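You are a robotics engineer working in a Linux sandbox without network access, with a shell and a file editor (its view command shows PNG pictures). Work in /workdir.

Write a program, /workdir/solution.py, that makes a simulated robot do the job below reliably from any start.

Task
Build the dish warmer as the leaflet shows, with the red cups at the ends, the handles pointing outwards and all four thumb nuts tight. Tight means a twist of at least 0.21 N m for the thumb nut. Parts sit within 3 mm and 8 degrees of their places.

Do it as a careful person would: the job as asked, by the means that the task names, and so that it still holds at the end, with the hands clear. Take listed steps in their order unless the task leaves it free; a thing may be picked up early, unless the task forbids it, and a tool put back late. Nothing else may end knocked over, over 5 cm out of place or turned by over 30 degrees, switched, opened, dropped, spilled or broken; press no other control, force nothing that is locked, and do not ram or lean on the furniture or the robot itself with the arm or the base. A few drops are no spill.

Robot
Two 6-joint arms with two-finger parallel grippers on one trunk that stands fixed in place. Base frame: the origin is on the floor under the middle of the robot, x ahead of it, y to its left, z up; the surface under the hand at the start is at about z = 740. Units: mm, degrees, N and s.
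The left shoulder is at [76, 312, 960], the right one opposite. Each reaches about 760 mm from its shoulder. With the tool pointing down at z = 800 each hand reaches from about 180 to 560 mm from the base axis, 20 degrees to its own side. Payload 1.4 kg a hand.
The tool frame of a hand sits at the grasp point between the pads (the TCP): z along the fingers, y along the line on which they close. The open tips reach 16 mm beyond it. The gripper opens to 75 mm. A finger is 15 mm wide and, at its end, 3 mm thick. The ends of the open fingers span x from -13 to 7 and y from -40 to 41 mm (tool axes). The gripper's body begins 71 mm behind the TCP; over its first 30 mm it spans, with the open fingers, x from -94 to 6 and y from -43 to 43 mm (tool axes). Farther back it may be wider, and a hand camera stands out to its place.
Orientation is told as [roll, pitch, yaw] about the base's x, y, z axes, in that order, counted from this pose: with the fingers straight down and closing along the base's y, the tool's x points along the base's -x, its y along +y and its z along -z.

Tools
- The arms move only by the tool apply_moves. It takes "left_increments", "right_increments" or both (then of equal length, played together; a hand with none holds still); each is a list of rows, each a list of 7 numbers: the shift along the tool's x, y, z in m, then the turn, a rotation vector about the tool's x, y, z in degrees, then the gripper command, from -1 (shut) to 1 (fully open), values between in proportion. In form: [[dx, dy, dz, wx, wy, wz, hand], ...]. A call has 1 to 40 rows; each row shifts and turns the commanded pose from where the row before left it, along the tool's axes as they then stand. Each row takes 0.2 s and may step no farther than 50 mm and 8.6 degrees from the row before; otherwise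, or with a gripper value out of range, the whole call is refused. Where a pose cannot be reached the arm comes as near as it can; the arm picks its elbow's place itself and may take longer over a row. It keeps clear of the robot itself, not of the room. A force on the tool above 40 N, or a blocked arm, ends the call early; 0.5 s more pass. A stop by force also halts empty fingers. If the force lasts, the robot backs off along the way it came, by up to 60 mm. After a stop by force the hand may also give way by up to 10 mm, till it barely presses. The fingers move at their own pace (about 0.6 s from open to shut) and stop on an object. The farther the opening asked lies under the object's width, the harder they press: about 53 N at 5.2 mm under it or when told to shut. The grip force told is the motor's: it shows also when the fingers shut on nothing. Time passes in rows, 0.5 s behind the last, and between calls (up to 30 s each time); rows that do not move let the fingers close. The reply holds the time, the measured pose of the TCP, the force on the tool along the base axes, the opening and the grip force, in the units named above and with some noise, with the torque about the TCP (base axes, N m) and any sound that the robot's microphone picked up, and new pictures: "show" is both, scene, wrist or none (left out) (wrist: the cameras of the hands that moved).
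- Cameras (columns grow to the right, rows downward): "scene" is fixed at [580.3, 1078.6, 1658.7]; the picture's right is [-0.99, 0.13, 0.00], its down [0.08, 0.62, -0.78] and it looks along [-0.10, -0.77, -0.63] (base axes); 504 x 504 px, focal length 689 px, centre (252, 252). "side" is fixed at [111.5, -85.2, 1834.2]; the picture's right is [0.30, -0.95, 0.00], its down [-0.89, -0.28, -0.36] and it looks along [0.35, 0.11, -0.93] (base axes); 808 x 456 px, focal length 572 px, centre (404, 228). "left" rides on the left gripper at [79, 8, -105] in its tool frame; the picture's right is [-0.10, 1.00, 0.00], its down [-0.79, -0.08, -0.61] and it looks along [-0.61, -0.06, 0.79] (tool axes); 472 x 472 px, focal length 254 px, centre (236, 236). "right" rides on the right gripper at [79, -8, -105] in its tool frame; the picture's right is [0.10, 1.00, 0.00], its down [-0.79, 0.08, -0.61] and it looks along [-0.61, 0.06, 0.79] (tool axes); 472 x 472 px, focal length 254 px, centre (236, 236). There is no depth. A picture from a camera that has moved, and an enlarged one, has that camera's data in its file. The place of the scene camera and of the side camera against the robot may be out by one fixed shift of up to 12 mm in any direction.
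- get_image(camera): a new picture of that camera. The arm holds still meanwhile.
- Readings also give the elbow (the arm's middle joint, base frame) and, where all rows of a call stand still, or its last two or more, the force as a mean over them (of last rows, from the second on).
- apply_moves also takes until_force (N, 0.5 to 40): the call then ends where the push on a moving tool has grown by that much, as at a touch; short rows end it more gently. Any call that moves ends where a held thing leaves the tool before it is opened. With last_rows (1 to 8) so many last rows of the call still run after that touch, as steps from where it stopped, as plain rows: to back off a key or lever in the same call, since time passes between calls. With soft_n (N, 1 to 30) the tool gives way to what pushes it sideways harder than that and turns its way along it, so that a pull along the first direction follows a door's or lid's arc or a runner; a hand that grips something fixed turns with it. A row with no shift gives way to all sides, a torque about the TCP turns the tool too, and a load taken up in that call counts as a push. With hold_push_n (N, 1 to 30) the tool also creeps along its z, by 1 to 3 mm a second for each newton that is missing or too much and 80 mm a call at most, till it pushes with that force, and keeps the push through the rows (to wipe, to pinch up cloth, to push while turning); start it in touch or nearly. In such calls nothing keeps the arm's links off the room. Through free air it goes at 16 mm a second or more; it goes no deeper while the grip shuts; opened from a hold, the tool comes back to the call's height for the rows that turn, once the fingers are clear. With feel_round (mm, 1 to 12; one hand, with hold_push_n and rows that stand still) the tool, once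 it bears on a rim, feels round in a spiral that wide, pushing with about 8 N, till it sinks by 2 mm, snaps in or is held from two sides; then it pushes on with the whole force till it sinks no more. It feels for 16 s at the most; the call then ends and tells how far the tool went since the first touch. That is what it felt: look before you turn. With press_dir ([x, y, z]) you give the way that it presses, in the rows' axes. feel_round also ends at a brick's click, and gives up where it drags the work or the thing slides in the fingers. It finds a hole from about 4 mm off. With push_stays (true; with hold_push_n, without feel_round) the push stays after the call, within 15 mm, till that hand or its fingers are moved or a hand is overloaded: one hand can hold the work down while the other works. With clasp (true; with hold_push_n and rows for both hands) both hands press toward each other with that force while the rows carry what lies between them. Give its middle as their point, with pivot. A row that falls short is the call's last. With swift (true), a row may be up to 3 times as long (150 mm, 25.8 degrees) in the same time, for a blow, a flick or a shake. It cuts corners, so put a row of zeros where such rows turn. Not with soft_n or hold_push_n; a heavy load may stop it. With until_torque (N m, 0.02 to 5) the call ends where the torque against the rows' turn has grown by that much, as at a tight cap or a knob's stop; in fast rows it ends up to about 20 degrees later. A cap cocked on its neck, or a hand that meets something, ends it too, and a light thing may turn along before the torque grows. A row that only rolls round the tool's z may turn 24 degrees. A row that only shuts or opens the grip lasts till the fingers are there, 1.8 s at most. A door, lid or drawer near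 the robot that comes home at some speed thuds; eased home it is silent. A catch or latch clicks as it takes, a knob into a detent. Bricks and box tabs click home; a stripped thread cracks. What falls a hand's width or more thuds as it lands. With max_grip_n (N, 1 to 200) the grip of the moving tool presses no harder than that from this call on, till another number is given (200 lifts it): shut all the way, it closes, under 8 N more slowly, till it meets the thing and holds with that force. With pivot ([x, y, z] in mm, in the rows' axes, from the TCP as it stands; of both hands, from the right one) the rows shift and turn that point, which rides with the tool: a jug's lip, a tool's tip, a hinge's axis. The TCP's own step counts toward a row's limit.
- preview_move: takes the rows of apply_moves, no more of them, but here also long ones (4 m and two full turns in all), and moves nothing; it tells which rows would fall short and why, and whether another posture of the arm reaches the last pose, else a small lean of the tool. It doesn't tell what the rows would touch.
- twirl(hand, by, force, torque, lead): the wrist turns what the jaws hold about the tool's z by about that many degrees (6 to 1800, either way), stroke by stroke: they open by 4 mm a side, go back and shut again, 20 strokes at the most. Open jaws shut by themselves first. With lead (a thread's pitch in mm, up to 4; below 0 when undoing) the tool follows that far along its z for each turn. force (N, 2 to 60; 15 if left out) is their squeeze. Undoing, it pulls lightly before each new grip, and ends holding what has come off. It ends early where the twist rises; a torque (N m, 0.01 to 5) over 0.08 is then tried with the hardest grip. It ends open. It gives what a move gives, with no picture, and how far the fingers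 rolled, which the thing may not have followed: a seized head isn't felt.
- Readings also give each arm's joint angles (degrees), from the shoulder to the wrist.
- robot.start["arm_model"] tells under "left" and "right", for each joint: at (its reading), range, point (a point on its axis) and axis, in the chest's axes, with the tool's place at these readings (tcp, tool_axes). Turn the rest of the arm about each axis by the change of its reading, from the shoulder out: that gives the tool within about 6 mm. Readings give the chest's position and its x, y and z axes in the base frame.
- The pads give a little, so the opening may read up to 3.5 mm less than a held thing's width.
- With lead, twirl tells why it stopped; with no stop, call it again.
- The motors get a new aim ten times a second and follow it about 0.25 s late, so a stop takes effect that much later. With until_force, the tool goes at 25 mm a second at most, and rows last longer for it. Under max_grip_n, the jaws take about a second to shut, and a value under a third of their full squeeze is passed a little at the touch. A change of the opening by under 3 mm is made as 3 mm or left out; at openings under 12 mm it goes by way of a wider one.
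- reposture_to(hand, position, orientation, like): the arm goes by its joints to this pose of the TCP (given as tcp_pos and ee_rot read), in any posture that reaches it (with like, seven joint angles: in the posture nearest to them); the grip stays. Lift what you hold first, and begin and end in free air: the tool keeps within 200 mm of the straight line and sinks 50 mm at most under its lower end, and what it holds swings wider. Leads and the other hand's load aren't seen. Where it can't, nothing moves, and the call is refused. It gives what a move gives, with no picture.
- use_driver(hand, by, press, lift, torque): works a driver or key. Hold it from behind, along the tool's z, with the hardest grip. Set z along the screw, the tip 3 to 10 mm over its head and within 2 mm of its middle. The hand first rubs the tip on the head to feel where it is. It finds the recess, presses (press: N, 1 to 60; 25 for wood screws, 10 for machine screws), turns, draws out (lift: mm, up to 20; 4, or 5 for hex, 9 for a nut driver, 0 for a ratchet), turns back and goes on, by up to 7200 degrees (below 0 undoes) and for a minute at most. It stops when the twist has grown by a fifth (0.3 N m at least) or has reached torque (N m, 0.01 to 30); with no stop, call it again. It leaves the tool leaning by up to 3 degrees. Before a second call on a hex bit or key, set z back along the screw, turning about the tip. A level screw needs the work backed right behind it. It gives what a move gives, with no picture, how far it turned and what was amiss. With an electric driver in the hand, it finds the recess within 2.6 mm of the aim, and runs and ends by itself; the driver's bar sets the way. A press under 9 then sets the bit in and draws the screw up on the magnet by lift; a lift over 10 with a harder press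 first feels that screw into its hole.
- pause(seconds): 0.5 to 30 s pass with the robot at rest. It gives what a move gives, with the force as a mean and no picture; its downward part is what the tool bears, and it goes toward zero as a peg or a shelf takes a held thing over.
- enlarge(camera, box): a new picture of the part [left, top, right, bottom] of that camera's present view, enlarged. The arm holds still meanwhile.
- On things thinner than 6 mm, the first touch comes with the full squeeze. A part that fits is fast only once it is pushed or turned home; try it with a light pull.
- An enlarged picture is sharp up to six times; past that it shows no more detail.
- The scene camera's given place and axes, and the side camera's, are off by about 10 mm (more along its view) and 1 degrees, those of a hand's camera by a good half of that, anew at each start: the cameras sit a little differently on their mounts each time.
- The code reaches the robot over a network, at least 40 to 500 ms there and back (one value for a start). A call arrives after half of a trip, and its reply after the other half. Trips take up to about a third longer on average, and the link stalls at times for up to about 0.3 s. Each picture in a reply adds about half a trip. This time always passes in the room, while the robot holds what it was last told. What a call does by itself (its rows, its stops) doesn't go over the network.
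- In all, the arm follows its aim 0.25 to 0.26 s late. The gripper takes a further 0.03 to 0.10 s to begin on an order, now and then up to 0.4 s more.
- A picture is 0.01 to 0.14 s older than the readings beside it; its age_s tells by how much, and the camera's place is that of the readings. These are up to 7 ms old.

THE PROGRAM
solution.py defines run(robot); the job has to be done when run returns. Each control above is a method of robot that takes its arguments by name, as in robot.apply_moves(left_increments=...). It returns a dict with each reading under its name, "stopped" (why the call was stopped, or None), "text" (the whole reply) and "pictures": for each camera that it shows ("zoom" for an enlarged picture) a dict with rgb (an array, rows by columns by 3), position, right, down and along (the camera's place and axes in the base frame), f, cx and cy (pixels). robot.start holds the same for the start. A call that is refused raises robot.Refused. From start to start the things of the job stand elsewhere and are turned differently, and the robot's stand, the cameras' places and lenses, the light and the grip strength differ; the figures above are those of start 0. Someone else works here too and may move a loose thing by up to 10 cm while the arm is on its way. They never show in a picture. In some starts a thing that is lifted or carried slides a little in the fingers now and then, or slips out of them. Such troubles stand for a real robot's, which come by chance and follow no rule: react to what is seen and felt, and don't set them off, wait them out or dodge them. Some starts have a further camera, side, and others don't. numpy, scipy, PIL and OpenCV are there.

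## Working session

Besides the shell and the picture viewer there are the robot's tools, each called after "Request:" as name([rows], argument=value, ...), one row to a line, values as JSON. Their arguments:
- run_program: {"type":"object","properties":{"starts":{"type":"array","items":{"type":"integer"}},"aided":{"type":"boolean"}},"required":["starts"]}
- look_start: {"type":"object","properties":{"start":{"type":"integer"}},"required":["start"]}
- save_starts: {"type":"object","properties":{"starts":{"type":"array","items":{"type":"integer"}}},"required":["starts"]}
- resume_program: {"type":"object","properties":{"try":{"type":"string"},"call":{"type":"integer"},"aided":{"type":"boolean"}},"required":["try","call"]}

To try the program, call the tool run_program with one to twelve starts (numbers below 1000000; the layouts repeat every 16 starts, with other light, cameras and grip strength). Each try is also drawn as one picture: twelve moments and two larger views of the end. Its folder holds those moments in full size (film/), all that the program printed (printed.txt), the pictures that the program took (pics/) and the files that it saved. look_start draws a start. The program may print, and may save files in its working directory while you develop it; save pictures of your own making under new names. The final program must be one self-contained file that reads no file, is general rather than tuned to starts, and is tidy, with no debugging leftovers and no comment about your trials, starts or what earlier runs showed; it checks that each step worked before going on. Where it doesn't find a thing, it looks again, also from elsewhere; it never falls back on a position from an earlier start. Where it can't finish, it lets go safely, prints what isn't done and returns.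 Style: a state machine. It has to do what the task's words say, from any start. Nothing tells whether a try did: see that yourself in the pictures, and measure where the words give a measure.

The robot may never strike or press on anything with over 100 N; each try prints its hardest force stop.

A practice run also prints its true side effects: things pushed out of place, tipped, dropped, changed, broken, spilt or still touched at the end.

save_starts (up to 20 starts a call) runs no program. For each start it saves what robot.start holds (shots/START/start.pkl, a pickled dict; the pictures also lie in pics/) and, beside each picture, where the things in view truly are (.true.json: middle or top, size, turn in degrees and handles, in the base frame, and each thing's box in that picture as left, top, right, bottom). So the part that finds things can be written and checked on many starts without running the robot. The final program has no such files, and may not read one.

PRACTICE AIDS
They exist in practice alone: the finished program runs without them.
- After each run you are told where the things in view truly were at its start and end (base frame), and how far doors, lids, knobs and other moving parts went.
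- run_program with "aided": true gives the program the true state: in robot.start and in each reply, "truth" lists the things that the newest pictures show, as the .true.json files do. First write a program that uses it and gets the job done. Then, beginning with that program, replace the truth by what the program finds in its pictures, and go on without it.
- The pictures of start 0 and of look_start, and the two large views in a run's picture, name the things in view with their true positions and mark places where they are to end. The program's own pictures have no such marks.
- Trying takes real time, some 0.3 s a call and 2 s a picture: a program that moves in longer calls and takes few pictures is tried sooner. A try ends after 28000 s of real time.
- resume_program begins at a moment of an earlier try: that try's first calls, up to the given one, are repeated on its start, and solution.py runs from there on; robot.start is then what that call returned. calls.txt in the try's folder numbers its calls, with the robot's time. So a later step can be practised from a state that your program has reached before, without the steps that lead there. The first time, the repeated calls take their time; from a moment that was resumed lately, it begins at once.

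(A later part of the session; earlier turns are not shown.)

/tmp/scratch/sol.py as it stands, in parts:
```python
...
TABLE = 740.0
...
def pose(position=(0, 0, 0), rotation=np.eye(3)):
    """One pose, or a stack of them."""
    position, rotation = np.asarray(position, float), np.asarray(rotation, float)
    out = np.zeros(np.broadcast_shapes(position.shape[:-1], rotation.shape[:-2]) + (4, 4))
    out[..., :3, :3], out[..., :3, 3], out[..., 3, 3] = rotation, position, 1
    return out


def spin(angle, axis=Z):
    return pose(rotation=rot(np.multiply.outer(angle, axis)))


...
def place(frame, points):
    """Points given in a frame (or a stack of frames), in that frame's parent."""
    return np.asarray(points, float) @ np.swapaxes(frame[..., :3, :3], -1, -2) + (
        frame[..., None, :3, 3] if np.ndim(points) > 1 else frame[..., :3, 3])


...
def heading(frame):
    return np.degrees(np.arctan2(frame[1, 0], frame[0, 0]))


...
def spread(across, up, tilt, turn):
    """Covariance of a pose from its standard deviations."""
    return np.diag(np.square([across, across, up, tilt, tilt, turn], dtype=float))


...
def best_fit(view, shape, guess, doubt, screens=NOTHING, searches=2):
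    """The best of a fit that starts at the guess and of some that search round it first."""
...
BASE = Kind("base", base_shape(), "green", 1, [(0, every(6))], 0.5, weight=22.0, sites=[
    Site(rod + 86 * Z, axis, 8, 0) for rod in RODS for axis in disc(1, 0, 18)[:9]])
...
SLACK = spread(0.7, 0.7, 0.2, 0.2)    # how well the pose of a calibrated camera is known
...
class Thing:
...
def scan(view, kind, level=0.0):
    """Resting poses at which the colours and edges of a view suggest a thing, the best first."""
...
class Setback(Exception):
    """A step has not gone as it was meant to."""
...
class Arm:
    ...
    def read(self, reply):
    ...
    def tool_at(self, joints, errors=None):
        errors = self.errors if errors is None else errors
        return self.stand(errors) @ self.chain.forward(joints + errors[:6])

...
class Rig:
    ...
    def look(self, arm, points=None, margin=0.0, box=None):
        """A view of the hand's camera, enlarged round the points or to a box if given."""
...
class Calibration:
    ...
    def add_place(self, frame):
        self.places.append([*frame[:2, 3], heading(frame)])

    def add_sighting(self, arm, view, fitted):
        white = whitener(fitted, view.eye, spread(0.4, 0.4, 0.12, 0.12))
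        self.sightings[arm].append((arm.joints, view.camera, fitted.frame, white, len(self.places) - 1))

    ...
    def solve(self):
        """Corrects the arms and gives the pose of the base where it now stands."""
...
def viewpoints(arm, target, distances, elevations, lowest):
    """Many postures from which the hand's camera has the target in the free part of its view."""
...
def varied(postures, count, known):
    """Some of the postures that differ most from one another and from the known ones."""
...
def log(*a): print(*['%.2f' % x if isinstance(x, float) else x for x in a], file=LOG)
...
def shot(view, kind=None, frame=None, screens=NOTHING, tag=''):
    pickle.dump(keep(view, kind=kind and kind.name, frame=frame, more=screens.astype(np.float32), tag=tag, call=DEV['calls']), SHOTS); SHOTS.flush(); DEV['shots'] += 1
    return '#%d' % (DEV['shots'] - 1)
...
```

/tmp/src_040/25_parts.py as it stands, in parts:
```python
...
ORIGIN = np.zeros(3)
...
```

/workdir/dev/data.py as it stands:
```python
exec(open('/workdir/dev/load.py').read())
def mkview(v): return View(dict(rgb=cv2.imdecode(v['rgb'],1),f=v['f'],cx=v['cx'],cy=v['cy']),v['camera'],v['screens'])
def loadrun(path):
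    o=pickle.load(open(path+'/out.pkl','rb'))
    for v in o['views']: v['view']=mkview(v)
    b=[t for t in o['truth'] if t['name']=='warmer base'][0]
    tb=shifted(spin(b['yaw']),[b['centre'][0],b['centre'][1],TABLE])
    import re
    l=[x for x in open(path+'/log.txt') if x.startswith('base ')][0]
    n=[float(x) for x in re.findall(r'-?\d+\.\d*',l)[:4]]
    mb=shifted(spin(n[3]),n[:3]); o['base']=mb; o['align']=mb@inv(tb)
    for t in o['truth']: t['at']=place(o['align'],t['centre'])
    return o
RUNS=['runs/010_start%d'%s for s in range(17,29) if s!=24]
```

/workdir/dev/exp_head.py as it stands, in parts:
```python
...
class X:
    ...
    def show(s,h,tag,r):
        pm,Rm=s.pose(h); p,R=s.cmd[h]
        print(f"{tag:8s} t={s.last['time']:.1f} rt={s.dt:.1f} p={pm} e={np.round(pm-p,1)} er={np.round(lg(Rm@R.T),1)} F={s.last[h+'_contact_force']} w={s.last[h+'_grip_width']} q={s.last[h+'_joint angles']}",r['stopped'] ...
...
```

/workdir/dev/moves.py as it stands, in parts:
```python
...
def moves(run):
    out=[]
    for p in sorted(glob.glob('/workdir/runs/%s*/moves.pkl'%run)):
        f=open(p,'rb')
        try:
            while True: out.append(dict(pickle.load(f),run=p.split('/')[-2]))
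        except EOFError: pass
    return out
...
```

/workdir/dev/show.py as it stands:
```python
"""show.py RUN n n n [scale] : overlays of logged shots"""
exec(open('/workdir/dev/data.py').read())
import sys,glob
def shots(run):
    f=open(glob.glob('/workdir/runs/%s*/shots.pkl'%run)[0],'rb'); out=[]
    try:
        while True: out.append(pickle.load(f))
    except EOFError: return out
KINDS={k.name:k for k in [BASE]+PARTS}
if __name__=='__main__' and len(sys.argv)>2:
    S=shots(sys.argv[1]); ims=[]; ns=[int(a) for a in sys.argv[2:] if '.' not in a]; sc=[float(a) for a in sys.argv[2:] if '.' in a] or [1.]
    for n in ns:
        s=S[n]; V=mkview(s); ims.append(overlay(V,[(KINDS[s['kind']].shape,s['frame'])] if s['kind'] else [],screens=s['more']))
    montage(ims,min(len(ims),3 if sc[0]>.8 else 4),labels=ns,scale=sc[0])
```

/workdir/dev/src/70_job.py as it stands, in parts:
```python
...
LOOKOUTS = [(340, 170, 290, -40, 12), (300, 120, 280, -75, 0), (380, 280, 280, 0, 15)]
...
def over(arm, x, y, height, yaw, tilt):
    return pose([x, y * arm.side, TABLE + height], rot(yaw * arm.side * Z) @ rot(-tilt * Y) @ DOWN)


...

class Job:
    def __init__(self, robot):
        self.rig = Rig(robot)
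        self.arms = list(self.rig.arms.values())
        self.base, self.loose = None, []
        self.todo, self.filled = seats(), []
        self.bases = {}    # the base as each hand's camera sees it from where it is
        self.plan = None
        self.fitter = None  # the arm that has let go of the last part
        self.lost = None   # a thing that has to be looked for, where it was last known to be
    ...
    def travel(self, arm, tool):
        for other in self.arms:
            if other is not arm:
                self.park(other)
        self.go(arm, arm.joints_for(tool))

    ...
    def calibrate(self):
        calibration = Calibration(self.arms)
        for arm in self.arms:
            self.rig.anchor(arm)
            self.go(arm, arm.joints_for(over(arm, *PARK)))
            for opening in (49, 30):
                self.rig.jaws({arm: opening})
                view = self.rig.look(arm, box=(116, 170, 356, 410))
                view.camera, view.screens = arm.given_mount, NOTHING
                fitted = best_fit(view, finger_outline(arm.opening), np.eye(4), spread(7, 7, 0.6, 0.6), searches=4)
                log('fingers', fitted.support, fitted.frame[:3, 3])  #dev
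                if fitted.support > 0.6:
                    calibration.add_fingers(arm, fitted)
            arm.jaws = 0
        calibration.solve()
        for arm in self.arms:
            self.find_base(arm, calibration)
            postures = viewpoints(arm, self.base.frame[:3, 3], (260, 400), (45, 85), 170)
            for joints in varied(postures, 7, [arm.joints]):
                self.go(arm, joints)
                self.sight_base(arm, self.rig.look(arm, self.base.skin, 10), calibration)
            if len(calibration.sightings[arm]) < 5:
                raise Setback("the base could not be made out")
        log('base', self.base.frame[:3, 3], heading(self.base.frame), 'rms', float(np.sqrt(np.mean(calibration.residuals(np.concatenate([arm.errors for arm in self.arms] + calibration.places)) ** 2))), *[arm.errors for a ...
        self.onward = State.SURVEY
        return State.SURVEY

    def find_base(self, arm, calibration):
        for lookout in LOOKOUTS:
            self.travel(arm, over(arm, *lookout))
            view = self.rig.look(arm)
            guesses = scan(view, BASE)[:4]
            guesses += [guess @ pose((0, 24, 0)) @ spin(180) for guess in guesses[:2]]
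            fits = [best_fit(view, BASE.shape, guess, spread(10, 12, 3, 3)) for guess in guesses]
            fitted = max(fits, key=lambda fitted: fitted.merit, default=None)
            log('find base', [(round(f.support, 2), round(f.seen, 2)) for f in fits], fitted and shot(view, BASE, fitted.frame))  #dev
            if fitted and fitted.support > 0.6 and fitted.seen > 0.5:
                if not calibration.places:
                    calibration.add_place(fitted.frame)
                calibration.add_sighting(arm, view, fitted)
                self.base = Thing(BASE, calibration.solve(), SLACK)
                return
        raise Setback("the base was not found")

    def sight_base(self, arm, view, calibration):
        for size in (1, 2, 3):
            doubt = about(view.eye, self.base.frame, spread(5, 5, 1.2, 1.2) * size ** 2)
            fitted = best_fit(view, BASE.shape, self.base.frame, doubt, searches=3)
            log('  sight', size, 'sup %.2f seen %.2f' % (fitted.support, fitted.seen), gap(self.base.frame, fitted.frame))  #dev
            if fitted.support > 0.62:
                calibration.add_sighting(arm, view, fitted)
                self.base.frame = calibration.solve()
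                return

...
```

```bash
cd /workdir; for f in $(grep -l "has slipped out" runs/*/log.txt); do echo "#### $f"; grep -n -B3 -A14 "has slipped out" $f | grep -E "gripped|!!|SETBACK|searched|== (FIT|SET|PICK)|free miss" | cut -c1-130 | head -14; done | head -120
```

```text
#### runs/024_start0/log.txt
94-    !! apply_moves stopped in row 24 (right hand): the held thing left the tool; the commanded pose is now the measured one | l
95:SETBACK the base has slipped out of the hand
98-SETBACK an arm has fallen short of its way
104-    right 9 free miss [-1.15 -1.79  2.46 -0.15 -0.17 -0.58] lead [ 0.15 -0.84  0.64  0.55 -0.83 -0.79] F [4.9, -2.5, 0.4] w 8.
105-    left 11 free miss [ 0.72  1.07  1.5   0.1  -0.3   0.24] lead [ 0.37 -0.9   0.88 -0.98  0.56  1.  ] F [3.8, -2.6, 1.8] w 0.
106-  searched base []
107-    left 11 free miss [-0.6  -1.09  0.11 -0.32  0.25 -0.39] lead [ 0.29  1.15 -1.23  1.09  1.26  1.41] F [-1.9, 7.5, -2.8] w 0
108-  searched base [(np.float64(0.72), array([366.,  32., 739.]), 0)]
#### runs/028_start14/log.txt
434-== FIT call 316 t 599.10 cpu 71.95
435-    !! apply_moves stopped in row 7 (left hand): the held thing left the tool; the commanded pose is now the measured one | le
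436-    !! sound heard thud
437:SETBACK the thumb nut has slipped out of the hand
439-    !! sound heard thud
443-    left 17 free miss [ 0.48  1.33 -0.74  0.06  0.06 -0.41] lead [-0.2   0.73 -0.59  0.39 -1.14  1.21] F [-7.1, -2.0, -0.2] w 
444-  searched thumb nut []
445-    left 11 free miss [ 0.09 -0.79  1.42 -0.51 -0.01 -0.56] lead [ 0.25 -0.97  0.57 -0.44  1.04  1.5 ] F [3.8, -4.6, 0.3] w 0.
446-  searched thumb nut []
447-    left 9 free miss [ 0.45 -0.31  1.01  0.04 -0.4  -0.26] lead [-0.34 -0.15  0.76 -0.66 -0.92  0.98] F [2.2, -1.9, 3.2] w 0.0
448-  searched thumb nut []
449-    left 14 free miss [ 0.33  0.4  -1.6   0.18 -0.03 -0.34] lead [-0.37  0.65 -0.97  1.   -1.07  0.93] F [-1.0, -5.2, 0.0] w 0
450-  searched thumb nut []
#### runs/031_start19/log.txt
684-    gripped [21.5, 21.5] 22
685-    !! apply_moves stopped in row 7 (right hand): the held thing left the tool; the commanded pose is now the measured one | l
686:SETBACK the grid has slipped out of the hand
689-    left 5 free miss [ 2.07 -4.21  2.12 -1.26 -0.29 -0.23] lead [-0.01 -1.89 -0.7   0.94  1.15 -0.08] F [-0.5, -0.3, -3.5] w 3
694-    right 10 free miss [ 1.04  0.48  0.42 -0.13 -0.39 -0.14] lead [-0.36 -0.77  0.65  0.95 -0.79 -1.07] F [3.9, -2.3, 2.0] w 8
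695-    left 22 free miss [-0.32  0.66  0.46  0.01  0.27 -0.09] lead [ 0.33 -0.89  0.66 -1.18  1.16 -0.76] F [2.9, -4.7, -1.0] w 0
696-  searched grid [(np.float64(0.75), array([509.,  21., 746.]), 0)]
697-    left 7 free miss [-0.7  -0.56 -1.57 -0.59  0.2   0.19] lead [ 0.2   1.35 -1.3   1.15  1.33  0.61] F [-3.7, 13.1, -0.7] w 0
698-  searched grid [(np.float64(0.82), array([509.,  21., 747.]), 0)]
#### runs/038_start87/log.txt
165-    gripped [45.7] 47
166-    !! apply_moves stopped in row 9 (left hand): the held thing left the tool; the commanded pose is now the measured one | le
167:SETBACK the blue cup has slipped out of the hand
172-    left 8 free miss [-0.18  0.73 -1.48  0.18  0.41 -0.14] lead [-0.3  -1.14  0.87 -0.71 -1.32  0.76] F [1.9, 4.7, 0.0] w 0.00
174-  searched blue cup [(np.float64(0.64), array([446., 346., 752.]), 10)]
175-    left 30 free miss [-0.04 -2.38 -0.29 -0.46 -0.09 -0.2 ] lead [ 0.01  1.27 -1.01  0.94  1.17  0.7 ] F [-6.8, 5.6, -0.8] w 0
177-  searched blue cup [(np.float64(0.72), array([445., 346., 752.]), 11)]
180-== PICK call 148 t 263.10 cpu 31.53
181-    left 8 free miss [-1.11  2.22  0.28 -0.23 -0.07  0.22] lead [ 0.2   1.35  0.41 -0.71 -0.65  0.56] F [-0.1, -0.8, 2.0] w 60
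908-    gripped [26.3] 27.60
909-    !! apply_moves stopped in row 8 (right hand): the held thing left the tool; the commanded pose is now the measured one | r
910:SETBACK the thumb nut has slipped out of the hand
915-    right 16 free miss [-1.89 -1.26 -1.06 -0.17  0.88 -0.04] lead [ 0.28 -0.87  0.64  0.06  1.4  -0.68] F [2.4, 4.8, 0.3] w 0.
917-  searched thumb nut [(np.float64(0.7), array([ 443., -383.,  754.]), 1)]
#### runs/039_start97/log.txt
769-    gripped [21.6, 21.6] 22
770-    !! apply_moves stopped in row 7 (left hand): the held thing left the tool; the commanded pose is now the measured one | le
771:SETBACK the grid has slipped out of the hand
774-    right 5 free miss [ 2.29  3.92  0.86  1.16 -0.29  0.31] lead [-0.   -2.06 -0.7   1.05  1.09  0.02] F [-0.9, -0.5, -4.0] w 
779-    left 10 free miss [-1.42  3.9   1.99  0.05 -0.22  0.15] lead [ 0.66 -0.94  1.16  0.44 -0.8   0.05] F [2.2, 0.7, 0.8] w 8.1
780-    right 21 free miss [ 0.07 -0.74 -1.38 -0.08  0.26  0.01] lead [ 0.38 -1.28  0.63 -0.8   1.09 -0.75] F [2.5, 5.0, -1.7] w 0
782-  searched grid [(np.float64(0.77), array([517., -27., 747.]), 0)]
783-    right 8 free miss [-0.2  -0.25 -0.8  -0.28 -0.42 -0.2 ] lead [-0.41 -0.84 -1.79  1.51 -1.35  0.59] F [0.2, 0.4, -4.0] w 0.
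785-  searched grid [(np.float64(0.83), array([517., -27., 747.]), 0)]
#### runs/040_start122/log.txt
874-    gripped [26.0] 27.60
875-    !! apply_moves stopped in row 9 (right hand): the held thing left the tool; the commanded pose is now the measured one | r
876:SETBACK the thumb nut has slipped out of the hand
881-    right 29 free miss [ 0.12  0.29 -1.6   0.64  0.24 -0.13] lead [ 0.37  1.23 -1.12  1.1   1.47 -0.41] F [-5.1, -4.8, -0.2] w
883-  searched thumb nut [(np.float64(0.74), array([ 466., -398.,  755.]), 0)]
884-    right 16 free miss [-3.21 -0.82  1.75 -0.14  0.52 -0.45] lead [-0.07  1.58 -1.35  0.34 -1.21  0.44] F [-8.1, 4.8, -1.3] w 
886-  searched thumb nut [(np.float64(0.8), array([ 465., -396.,  755.]), 1)]
889-== PICK call 505 t 933.60 cpu 76.16
890-    right 15 free miss [-0.26 -1.5  -3.   -0.17  0.19 -0.15] lead [ 0.4   0.85 -1.29 -0.46  0.73  0.8 ] F [-7.8, -1.6, -0.2] w
1240-    gripped [26.6] 27.60
1241-    !! apply_moves stopped in row 9 (right hand): the held thing left the tool; the commanded pose is now the measured one | 
1242:SETBACK the thumb nut has slipped out of the hand
1247-    right 14 free miss [1.08 1.13 0.84 0.18 0.35 0.22] lead [-0.57 -0.76  1.32 -1.26 -0.88 -0.92] F [2.8, 0.4, 3.5] w 0.00
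1249-  searched thumb nut []
```

```bash
cd /workdir; cat dev/moves.py | head -30; cat > /tmp/t3.py <<'E'
exec(open('/workdir/dev/moves.py').read().split("if __name__")[0])
np.set_printoptions(precision=1,suppress=True,linewidth=200)
for run in ('040_start120','039_start98'):
    M=moves(run)
    print(type(M[0]), M[0].keys() if hasattr(M[0],'keys') else len(M[0]))
    break
E
python3 /tmp/t3.py; grep -n "def record" -A12 dev/*.py | head -30
```

```text
import pickle,glob,numpy as np,sys
np.set_printoptions(precision=2,suppress=True,linewidth=200)
def moves(run):
    out=[]
    for p in sorted(glob.glob('/workdir/runs/%s*/moves.pkl'%run)):
        f=open(p,'rb')
        try:
            while True: out.append(dict(pickle.load(f),run=p.split('/')[-2]))
        except EOFError: pass
    return out
if len(sys.argv)>2:
    for m in moves(sys.argv[1])[-int(sys.argv[2]):]: print(m['hand'][0],len(m['path']),m['path'][-1].round(),m['way'],'miss',m['path'][-1]-m['joints'],'lead',m['command']-m['joints'])
    print(m['state'].T)
<class 'dict'> dict_keys(['hand', 'before', 'path', 'free', 'way', 'command', 'joints', 'sag', 'call', 'run'])
dev/devlog.py:49:def record(arm, before, path, free):
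dev/devlog.py-50-    pickle.dump(dict(hand=arm.hand, before=before, path=path, free=free, way=arm.way, command=arm.command, joints=arm.joints, sag=arm.sag(arm.joints), call=DEV['calls']), MOVES); MOVES.flush()
dev/devlog.py-51-def mend(job):
dev/devlog.py-52-    for a in job.arms: a.__dict__.setdefault('mishaps', [])
dev/devlog.py-53-    for k in ('lost', 'origin'): job.__dict__.setdefault(k, None)
dev/devlog.py-54-    job.__dict__.setdefault('onward', State.CHOOSE); job.__dict__.setdefault('relays', 0)
dev/devlog.py-55-    for a in job.arms:
dev/devlog.py-56-        c = a.chain
dev/devlog.py-57-        if c.axes[5] @ c.tool[:3, 2] < 0:
dev/devlog.py-58-            c.axes[5] *= -1; c.zero[5] *= -1
dev/devlog.py-59-            for n in ('joints', 'command', 'errors'): v = getattr(a, n).copy(); v[5] *= -1; setattr(a, n, v)
dev/devlog.py-60-    job.troubles = Setback, DEV['robot'].Refused
dev/devlog.py-61-    fresh = seats(); job.todo = fresh[len(fresh) - len(job.todo):]; job.filled = fresh[:len(job.filled)]
```

```bash
cd /workdir; cat > /tmp/t3.py <<'E'
import sys; sys.argv=['x']
exec(open('/workdir/dev/moves.py').read())
np.set_printoptions(precision=1,suppress=True,linewidth=200)
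M=moves('039')+moves('040')
F=[m for m in M if m['free'] and len(m['path'])>=7]
e=np.array([m['path'][-1]-m['joints'] for m in F]); print(len(F), 'sd',e.std(0).round(2), 'max',abs(e).max(0))
for i in np.argsort(-abs(e[:,1]))[:6]:
    m=F[i]; print(m['run'],m['call'],m['hand'],'miss',e[i],'way',m['way']); print(m['path'][-4:])
st=np.array([m['path'][-1]-m['path'][-2] for m in F])
for j in range(6):
    s=abs(st[:,j]); o=-e[:,j]*np.sign(st[:,j])
    print(j,[ (lo,int(((s>=lo)&(s<hi)).sum()),round(o[(s>=lo)&(s<hi)].mean(),2),round(o[(s>=lo)&(s<hi)].std(),2)) for lo,hi in ((0,.3),(.3,1),(1,2),(2,4),(4,6),(6,20)) if ((s>=lo)&(s<hi)).sum()>3])
E
python3 /tmp/t3.py | sed 's/np.float64//g'
```

```text
1962 sd [0.2 0.4 0.5 0.4 0.3 0.3] max [0.9 4.1 3.6 2.  1.3 1.5]
039_start98 27 left miss [-0.  -4.1  1.3 -1.9  0.5  0. ] way [1. 1. 1. 1. 1. 1.]
[[ 61.4  50.7  50.8  72.7 117.4  73.6]
 [ 64.1  50.7  51.2  72.9 121.1  77.3]
 [ 66.8  50.8  51.5  73.2 124.9  81. ]
 [ 69.5  50.9  51.9  73.4 128.6  84.7]]
040_start120 25 left miss [ 0.2 -2.4  0.7 -1.8 -0.2  0.1] way [-1.  1.  1.  1. -1.  1.]
[[ 41.3  48.8  51.1  68.1  77.8  78.3]
 [ 39.2  49.   51.1  68.2  74.1  86.6]
 [ 37.2  49.1  51.2  68.3  70.5  94.9]
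 [ 35.2  49.3  51.2  68.5  66.8 103.2]]
040_start120 382 left miss [ 0.2 -1.7  3.6 -1.9 -0.   0.2] way [-1.  1. -1. -1.  1. -1.]
[[ 34.4  55.7  52.3  38.9 103.  -13.6]
 [ 31.3  57.9  52.3  35.6 105.7 -16.5]
 [ 28.4  60.4  52.1  32.5 108.3 -19.2]
 [ 25.8  63.8  51.6  29.7 110.5 -21.7]]
040_start121 260 right miss [ 0.2  1.5 -2.1  1.3  0.5  0.1] way [ 1.  1. -1. -1. -1. -1.]
[[ -19.8   54.6   47.6   69.2   87.5  -83.3]
 [ -18.8   59.4   42.9   68.2   87.3  -89.3]
 [ -17.9   64.3   38.1   67.1   87.1  -95.2]
 [ -16.9   69.1   33.3   66.1   86.8 -101.2]]
040_start122 716 left miss [-0.9 -1.5  1.3 -0.2 -0.4  0.9] way [-1. -1. -1.  1.  1.  1.]
[[-14.1   2.6 105.8  70.4  93.2 -16.6]
 [-18.9   2.4 104.   72.4  93.3  -4.9]
 [-23.7   2.1 102.2  74.4  93.3   6.7]
 [-28.6   1.9 100.4  76.4  93.4  18.4]]
040_start120 427 left miss [-0.4  1.5 -2.4  1.   0.1 -0.1] way [ 1.  1. -1. -1.  1. -1.]
[[ 24.1  47.3  62.6  61.3 101.3 -25.7]
 [ 28.3  50.8  59.6  59.7 102.1 -29.1]
 [ 32.4  54.2  56.8  58.  102.9 -32.4]
 [ 36.5  57.5  53.9  56.5 103.6 -35.6]]
0 [(0, 89, (-0.02), (0.17)), (0.3, 706, (-0.04), (0.22)), (1, 223, (-0.06), (0.18)), (2, 509, (0.12), (0.23)), (4, 260, (0.14), (0.29)), (6, 175, (0.16), (0.27))]
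1 [(0, 106, (0.08), (0.6)), (0.3, 239, (-0.04), (0.33)), (1, 243, (-0.03), (0.36)), (2, 1061, (0.01), (0.33)), (4, 211, (0.09), (0.38)), (6, 102, (0.21), (0.32))]
2 [(0, 97, (0.18), (0.6)), (0.3, 270, (-0.03), (0.49)), (1, 324, (-0.07), (0.52)), (2, 849, (-0.1), (0.5)), (4, 374, (-0.08), (0.45)), (6, 48, (-0.13), (0.54))]
3 [(0, 321, (0.15), (0.43)), (0.3, 608, (-0.0), (0.37)), (1, 557, (-0.04), (0.37)), (2, 356, (-0.16), (0.38)), (4, 75, (-0.23), (0.32)), (6, 45, (-0.23), (0.37))]
4 [(0, 1192, (0.12), (0.36)), (0.3, 303, (0.12), (0.26)), (1, 209, (-0.07), (0.27)), (2, 152, (-0.14), (0.27)), (4, 68, (-0.29), (0.26)), (6, 38, (-0.31), (0.23))]
5 [(0, 150, (0.15), (0.24)), (0.3, 161, (0.07), (0.22)), (1, 160, (0.07), (0.23)), (2, 301, (0.01), (0.22)), (4, 245, (-0.05), (0.22)), (6, 378, (-0.11), (0.25))]
```

```bash
cd /workdir; cat > /tmp/e1.py <<'E'
exec(open('/workdir/dev/ed.py').read())
s=open('/workdir/dev/src/70_job.py').read()
a=s.index("    def find_base(self, arm, calibration):"); b=s.index("    def sight_base(")
s=s[:a]+'''    def find_base(self, arm, calibration):
        spot = self.base.frame[:3, 3] if self.base else np.array([450, 0, TABLE])
        postures = varied(viewpoints(arm, spot, (330, 450), (45, 85), 220), 3, [arm.joints])
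        for tool in [over(arm, *lookout) for lookout in LOOKOUTS] + [arm.tool_at(p) for p in postures]:
            self.travel(arm, tool)
            view = self.rig.look(arm)
            fits = base_fits(view, scan(view, BASE)[:4])
            log('find base', [(round(float(f.support), 2), round(float(f.seen), 2)) for f in fits], fits and shot(view, BASE, fits[0].frame))  #dev
            if not fits or fits[0].support < 0.42:
                continue
            view = self.rig.look(arm, place(fits[0].frame, BASE.shape.skin), 10)
            fitted = base_fits(view, [fitted.frame for fitted in fits[:3]])[0]
            log('  enlarged', fitted.support, fitted.seen, shot(view, BASE, fitted.frame))  #dev
            if fitted.support > 0.62 and fitted.seen > 0.5:
                if not calibration.places:
                    calibration.add_place(fitted.frame)
                calibration.add_sighting(arm, view, fitted)
                self.base = Thing(BASE, calibration.solve(), SLACK)
                return
        raise Setback("the base was not found")

'''+s[b:]
s=s.replace('''class Job:
''','''def base_fits(view, guesses):
    """Fits of the base from rough guesses and from the first of them end for end, the best first."""
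    turned = [guess @ pose(middle) @ spin(180) for guess in guesses[:2] for middle in (ORIGIN, 24 * Y)]
    fits = [best_fit(view, BASE.shape, guess, spread(10, 12, 3, 3)) for guess in guesses + turned]
    return sorted(fits, key=lambda fitted: -fitted.merit)


class Job:
''')
s=s.replace('''        calibration.solve()
        for arm in self.arms:
            self.find_base''','''        calibration.solve()
        for arm in self.arms[::-1 if self.setbacks % 2 else 1]:
            self.find_base''')
open('/workdir/dev/src/70_job.py','w').write(s)
E
python3 /tmp/e1.py; cat dev/build.sh; cat dev/src/25_parts.py; sed -n 1,177p dev/src/20_shape.py
```

```text
#!/bin/bash
# build.sh [stop] : dev build (with logging); build.sh final : the tidy program
cd /workdir
if [ "$1" = final ]; then cat dev/src/*.py | grep -v '#dev$' | sed 's/  #final$//' > solution.py
else (cat dev/src/*.py | grep -v '#final$'; cat dev/devlog.py; echo "DEV['stop'] = ${1:-99}"; [ -n "$2" ] && cat $2) > solution.py; fi
python3 -m py_compile solution.py && wc -l solution.py

# ---------------------------------------------------------------- the parts

ORIGIN = np.zeros(3)
UP, UNDER, OUT, IN = (0, 1), (0, -1), (1, 0), (-1, 0)
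PLATE, SHOULDER, ROD_TOP = 14.4, 91.4, 105.0    # over its shoulder a rod is a thin threaded stud
RODS = np.array([[x, y, 0.0] for x in (-145, 145) for y in (45, -45)])
RINGS = np.array([[x, 12, 0.0] for x in (-90, -30, 30, 90)])
PEG = np.array([0, -44, 0.0])


def base_shape():
    """The origin lies on the table under the plate's middle, and x runs along the plate."""
    shape = Shape(3.0, 0.25)
    shape.solid(corners((-165, -65, 0), (165, 65, PLATE)))
    for s in (-1, 1):
        shape.line((-162, 65 * s, PLATE), (162, 65 * s, PLATE), Z, s * Y, bevel=3.0)
        shape.line((165 * s, -62, PLATE), (165 * s, 62, PLATE), Z, s * X, bevel=3.0)
    for ring, (radius, wall) in itertools.product(RINGS, ((24.2, IN), (27.7, OUT))):
        shape.circle(ring + (PLATE + 4) * Z, radius, UP, wall, shading=1)
        shape.circle(ring + PLATE * Z, radius, UNDER, wall, shading=1, weight=0.6)
    for rod in RODS:
        shape.flank(rod + (PLATE + 2) * Z, 3.95, ROD_TOP - 3, 3.95, weight=0.7)
        shape.circle(rod + ROD_TOP * Z, 3.0, UP, (1, 1), weight=0.5)
        shape.drum(rod, 4.1, PLATE, ROD_TOP)
    shape.flank(PEG + PLATE * Z, 3.95, PLATE + 13, 3.95)
    shape.drum(PEG, 4.1, PLATE, PLATE + 14)
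    return shape


def round_shape(radius, height, holes=(0.0, 0.0)):
    """A drum about its middle, with holes in its top and bottom."""
    shape = Shape(2.0)
    shape.grazing = min(shape.grazing, 2 / height)
    for hole, z, face in zip(holes, (height / 2, -height / 2), (UP, UNDER)):
        shape.circle(z * Z, radius, face, OUT)
        if hole:
            shape.circle(z * Z, hole, face, face)
    shape.flank(-height / 2 * Z, radius, height / 2, radius)
    shape.drum(ORIGIN, radius, -height / 2, height / 2)
    return shape


def nut_shape():
    """A fluted disc on a boss; the origin lies at half its height."""
    shape = Shape(1.5)
    shape.circle(7 * Z, 13.3, UP, OUT)
    shape.circle(7 * Z, 4.1, UP, UP, weight=2)
    shape.circle(-2.1 * Z, 13.3, UNDER, OUT, weight=0.7)
    shape.circle(-7 * Z, 7.9, UNDER, OUT)
    shape.circle(-7 * Z, 4.1, UNDER, UNDER)
    shape.flank(-1 * Z, 13.8, 6, 13.8, weight=0.5)
    shape.drum(ORIGIN, 13.8, -2.1, 7)
    shape.drum(ORIGIN, 7.9, -7, -2.1)
    return shape


def snuffer_shape():
    """The origin lies where the straight foot goes over into the cone."""
    shape = Shape(1.5)
    shape.circle(-12 * Z, 12.0, UNDER, OUT)
    shape.circle(-12 * Z, 4.5, UNDER, UNDER)
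    profile = [(-12, 12.0), (0, 12.0), (18, 4.0), (23, 5.5)]
    for (low, radius), (high, top_radius) in zip(profile, profile[1:]):
        shape.flank(low * Z, radius, high, top_radius)
    shape.circle(23 * Z, 5.5, (0.4, 1), (1, -0.3))
    shape.drum(ORIGIN, 12.0, -12, 0)
    shape.drum(ORIGIN, 12.0, 0, 25, 4.0)
    return shape


def grid_shape():
    """Its ends count for more than its long bars, which look the same all along."""
    shape = Shape(1.5)
    for rod, s in itertools.product(RODS, (-1, 1)):
        shape.circle(rod + 6 * s * Z, 4.75, (0, s), (0, s))
    shape.pitch = 3.0
    for x in (-145, 145):
        shape.bar((x - 11, -60, -6), (x + 11, 60, 6), 0.0)
    shape.pitch = 12.0
    for y in (-56, -19, 19, 56):
        shape.bar((-134, y - 4, -6), (134, y + 4, 6), 0.6, along=[0])
    return shape


def handle_shape():
    """The origin lies in the middle of the bar with the holes, and x points to the grip."""
    shape = Shape(3.0)
    shape.bar((-11, -60, -5), (11, 60, 5), 0.0)
    shape.bar((36.5, -40, -5), (52, 40, 11), 3.0)
    for s in (-1, 1):
        shape.bar((11, 32 * s - 5, -5), (36.5, 32 * s + 5, 5), 0.6, along=[0])
        shape.circle(45 * s * Y + 5 * Z, 4.75, UP, UP)
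        shape.circle(45 * s * Y - 5 * Z, 4.75, UNDER, UNDER)
    return shape


def board_shape(length, pegs):
    """One of the boards that the parts are laid out on; the origin lies in its top."""
    shape = Shape(5.0)
    shape.solid(corners((-95, -length / 2, -8), (95, length / 2, 0)))
    for s in (-1, 1):
        shape.line((95 * s, -length / 2, 0), (95 * s, length / 2, 0), Z, s * X, shading=1)
        shape.line((-95, s * length / 2, 0), (95, s * length / 2, 0), Z, s * Y, shading=1)
    for peg in np.array(pegs, float):
        shape.flank(peg, 3.5, 10, 3.5, weight=2)
        shape.drum(peg, 4.5, 0, 12)
    return shape


def finger_outline(opening):
    """The dark outline of both fingers as the hand's camera sees it, in the tool's frame."""
    shape = Shape(1.5)
    back = [(6.2, 3.1, 13.4), (6.2, 7.5, -11.6), (6.3, 11.6, -21.6), (6.3, 18.0, -36.5)]
    face = [(-9.0, 0.1, 11.4), (-22.0, 0.4, -2.8), (-30.0, 1.0, -11.8)]
    tip = [(7.3, 0.6, 14.1), (7.3, 2.5, 14.1)]
    for s in (-1, 1):
        for line, outside, count in ((back, s * Y, 1), (face, -s * Y, 1), (tip, Z, 6)):
            points = (np.array(line) + opening / 2 * Y) * [1, s, 1]
            for start, end in zip(points, points[1:]):
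                shape.line(start, end, outside, (X - Z + outside) / 3, shading=1, weight=count)
    return shape


# ---------------------------------------------------------------- shapes

PLANES = 14
NOTHING = np.zeros((0, PLANES, 4))


def hull(points):
    """The convex solid round the points, as rows [n, d] with n.x + d <= 0 inside."""
    planes = np.unique(ConvexHull(points).equations.round(5) + 0.0, axis=0)
    return np.resize(planes, (PLANES, 4))


def corners(low, high):
    return np.array(list(itertools.product(*zip(low, high))), float)


def disc(radius, z, count=12):
    turn = np.arange(count) * 2 * np.pi / count
    return np.c_[radius * np.cos(turn), radius * np.sin(turn), np.full(count, z)]


def clearance(points, radii, solids, enough, floor=TABLE):
    """How far each ball stays from the solids and the table, counted up to enough."""
    radii = np.broadcast_to(radii, points.shape[:-1])
    out = np.minimum(points[..., 2] - radii - floor, enough).ravel()
    balls = np.c_[points.reshape(-1, 3), radii.ravel()].astype(np.float32)
    box = np.c_[corners(balls[:, :3].min(0), balls[:, :3].max(0)), np.ones(8)]
    apart = (solids @ box.T > enough + radii.max()).all(2).any(1)
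    for solid in solids[~apart].astype(np.float32):
        near, close, far = np.arange(len(balls)), balls, -np.inf
        for plane in solid[np.argsort(-solid[:, :3] @ balls[0, :3] - solid[:, 3])]:
            far = np.maximum(far, close @ np.append(plane[:3], np.float32(-1)) + plane[3])
            keep = far < enough
            near, close, far = near[keep], close[keep], far[keep]
            if not len(near):
                break
        out[near] = np.minimum(out[near], far)
    return out.reshape(radii.shape)


def hidden(points, eye, solids, shrink=0.0):
    """Whether a solid stands between the eye and each of the points."""
    if not len(solids) or not len(points):
        return np.zeros(len(points), bool)
    ends = solids @ np.c_[np.vstack([eye, corners(points.min(0), points.max(0))]), np.ones(9)].T
    planes = solids[~(ends > 0).all(2).any(1)].reshape(-1, 4)
    if not len(planes):
        return np.zeros(len(points), bool)
    at_point = (points @ planes[:, :3].T + planes[:, 3] + shrink).reshape(len(points), -1, PLANES)
    slope = (planes[:, :3] @ eye + planes[:, 3] + shrink).reshape(-1, PLANES) - at_point
    cut = -at_point / np.where(slope == 0, 1e-9, slope)
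    enter = np.where(slope < 0, cut, 0).max(-1)
    leave = np.where(slope >= 0, cut, 1).min(-1)
    return ((leave - enter) * np.linalg.norm(eye - points, axis=1)[:, None] > 1.5).any(-1)


class Shape:
    """A rigid thing: the edges that a camera sees of it and the convex solids that it fills."""

    def __init__(self, pitch, tolerance=0.1):
        self.pitch, self.tolerance = pitch, tolerance
        self.grazing = 0.12               # the sine of the flattest angle under which a face shows
        self.edges = np.zeros((0, 15))    # point, tangent, both faces, bevel, shading, weight
        self.flanks = np.zeros((0, 6))    # point on an upright axis, radius, its slope, weight
        self.solids = NOTHING
        self.skin = np.zeros((0, 3))      # the corners of the solids
        self.core = np.zeros((0, 3))      # points well inside them

    def _stations(self, length):
        count = max(1, round(length / self.pitch))
        return (np.arange(count) + 0.5) / count

    def edge(self, points, tangent, face, other, bevel=0.0, shading=0, weight=1.0):
        """Shading is 1 where the first face looks brighter than the other, -1 where darker."""
        columns = [np.broadcast_to(v, points.shape) for v in (points, tangent, face, other)]
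        rest = np.tile([bevel, shading, weight], (len(points), 1))
        self.edges = np.vstack([self.edges, np.hstack(columns + [rest])])

    def line(self, start, end, face, other, **looks):
        start, way = np.array(start, float), np.subtract(end, start)
        self.edge(start + np.outer(self._stations(np.linalg.norm(way)), way), unit(way),
                  face, other, **looks)

    def circle(self, centre, radius, face, other, **looks):
        """The faces are given by their outward and upward parts."""
        out = disc(1, 0, max(12, len(self._stations(2 * np.pi * radius))))
        self.edge(centre + radius * out, np.cross(Z, out), unit(face[0] * out + face[1] * Z),
                  unit(other[0] * out + other[1] * Z), **looks)

    def flank(self, foot, radius, top, top_radius, weight=1.0):
        """The smooth side of an upright cone or cylinder."""
        height = top - foot[2]
        self.flanks = np.vstack([self.flanks] + [
            [*(foot + s * height * Z), radius + s * (top_radius - radius),
             (top_radius - radius) / height, weight] for s in self._stations(height)])

    def solid(self, points):
        self.solids = np.concatenate([self.solids, hull(points)[None]])
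        self.skin = np.vstack([self.skin, points])
        middle = np.mean(points, 0)
        self.core = np.vstack([self.core, middle, middle + 0.75 * (points - middle)])

    def drum(self, centre, radius, low, high, top_radius=None):
        self.solid(np.vstack([disc(radius, low), disc(top_radius or radius, high)]) + centre)

    def bar(self, low, high, bevel, along=(0, 1, 2), **looks):
        """A box, with its edges along the given axes."""
        self.solid(corners(low, high))
        for axis in along:
            b, c = (axis + 1) % 3, (axis + 2) % 3
            for sb, sc in itertools.product((-1, 1), repeat=2):
                start = np.array(low, float)
                start[b], start[c] = (high if sb > 0 else low)[b], (high if sc > 0 else low)[c]
                end = start.copy()
                start[axis], end[axis] = low[axis] + bevel, high[axis] - bevel
                self.line(start, end, sb * np.eye(3)[b], sc * np.eye(3)[c], bevel=bevel, **looks)

    def carrying(self, things):
        """This shape, in sight of which the things stand upright where their frames say."""
        shape = copy(self)
        shape.patches = self.patches
        for thing in things:
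            edges, flanks = thing.kind.shape.edges.copy(), thing.kind.shape.flanks.copy()
            edges[:, :12] = edges[:, :12] @ np.kron(np.eye(4), thing.frame[:3, :3].T)
            edges[:, :3] += thing.frame[:3, 3]
            flanks[:, :3] += thing.frame[:3, 3]
            shape.edges, shape.flanks = np.vstack([shape.edges, edges]), np.vstack([shape.flanks, flanks])
            shape.solids = np.concatenate([shape.solids, thing.solids])
        return shape

    @cached_property
    def patches(self):
        """Points on the surface, a little way in from its edges, and their normals."""
        point, a, b = self.edges[:, :3], self.edges[:, 6:9], self.edges[:, 9:12]
        inset, cosine = 1.6 + self.edges[:, 12:13], np.sum(a * b, 1, keepdims=True)
        crease = cosine[:, 0] < 0.9
        out = disc(1, 0)
        flank = self.flanks[:, None, :3] + self.flanks[:, None, 3:4] * out
        return (np.vstack([(point + inset * unit(cosine * a - b))[crease],
                           (point + inset * unit(cosine * b - a))[crease], *flank]),
                np.vstack([a[crease], b[crease], np.tile(out, (len(flank), 1))]))

    def solids_at(self, frame):
        return self.solids @ inv(frame)

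    def outline(self, frame, eye):
        """Points, tangents, brighter sides and weights (0 if turned away) of all the edges."""
        eye = place(inv(frame), eye)
        point, tangent, a, b = (self.edges[:, k:k + 3] for k in range(0, 12, 3))
        bevel, shading, weight = self.edges[:, 12:13], self.edges[:, 13:14], self.edges[:, 14]
        core = point - bevel * (a + b)
        sight = unit(eye - core)
        fa, fb = np.sum(a * sight, 1), np.sum(b * sight, 1)
        crease = (fa > 0) & (fb > 0)
        normal = unit(np.where(crease[:, None], a + b, abs(fb)[:, None] * a + abs(fa)[:, None] * b))
        point = core + bevel * normal
        side = np.cross(tangent, sight)
        first = np.where(fa > 0, np.sum(side * (np.sum(a * b, 1)[:, None] * a - b), 1),
                         np.sum(side * b, 1))
        bright = shading * np.sign(first)[:, None] * side
        weight = weight * (np.maximum(fa, fb) > self.grazing) * np.where(
            crease, (np.minimum(fa, fb) > 0.06) / (1 + bevel[:, 0] ** 2), 1)

        centre, radius, slope = self.flanks[:, :3], self.flanks[:, 3], self.flanks[:, 4]
        away = eye - centre
        cosine = (radius + slope * away[:, 2]) / np.maximum(np.hypot(away[:, 0], away[:, 1]), 1e-6)
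        turn = np.arctan2(away[:, 1], away[:, 0]) + np.outer([1, -1], np.arccos(cosine.clip(-1, 1)))
        out = np.stack([np.cos(turn), np.sin(turn), 0 * turn], -1)
        point = np.vstack([point, *(centre + radius[:, None] * out)])
        tangent = np.vstack([tangent, *unit(slope[:, None] * out + Z)])
        bright = np.vstack([bright, *(0 * out)])
        length = np.minimum(1, 2 * np.hypot(*unit(away)[:, :2].T))
        weight = np.r_[weight, np.tile(self.flanks[:, 5] * length * (abs(cosine) < 0.95), 2)]
        rotation = frame[:3, :3].T
        return place(frame, point), tangent @ rotation, bright @ rotation, weight
```

```bash
cd /workdir; dev/build.sh; rm -rf /tmp/src_041; cp -r dev/src /tmp/src_041; cat > /tmp/t4.py <<'E'
import sys; sys.argv=['x']
exec(open('/workdir/dev/show.py').read())
S=shots('040_start119')
for n in range(3):
    V=mkview(S[n]); fits=base_fits(V,scan(V,BASE)[:4]); print([(round(float(f.support),2),f.frame[:3,3].round(),round(heading(f.frame))) for f in fits[:3]])
E
python3 /tmp/t4.py
```

```text
2472 solution.py
[(0.57, array([ 506., -161.,  747.]), -90), (0.39, array([ 527., -295.,  729.]), -81), (0.39, array([ 497., -205.,  759.]), -80)]
[(0.57, array([ 501., -169.,  751.]), -90), (0.56, array([ 501., -168.,  751.]), -90), (0.55, array([ 502., -169.,  750.]), -90)]
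[(0.37, array([526., -79., 745.]), 93), (0.33, array([ 740., -253.,  719.]), 135), (0.34, array([ 745., -272.,  745.]), 139)]
```

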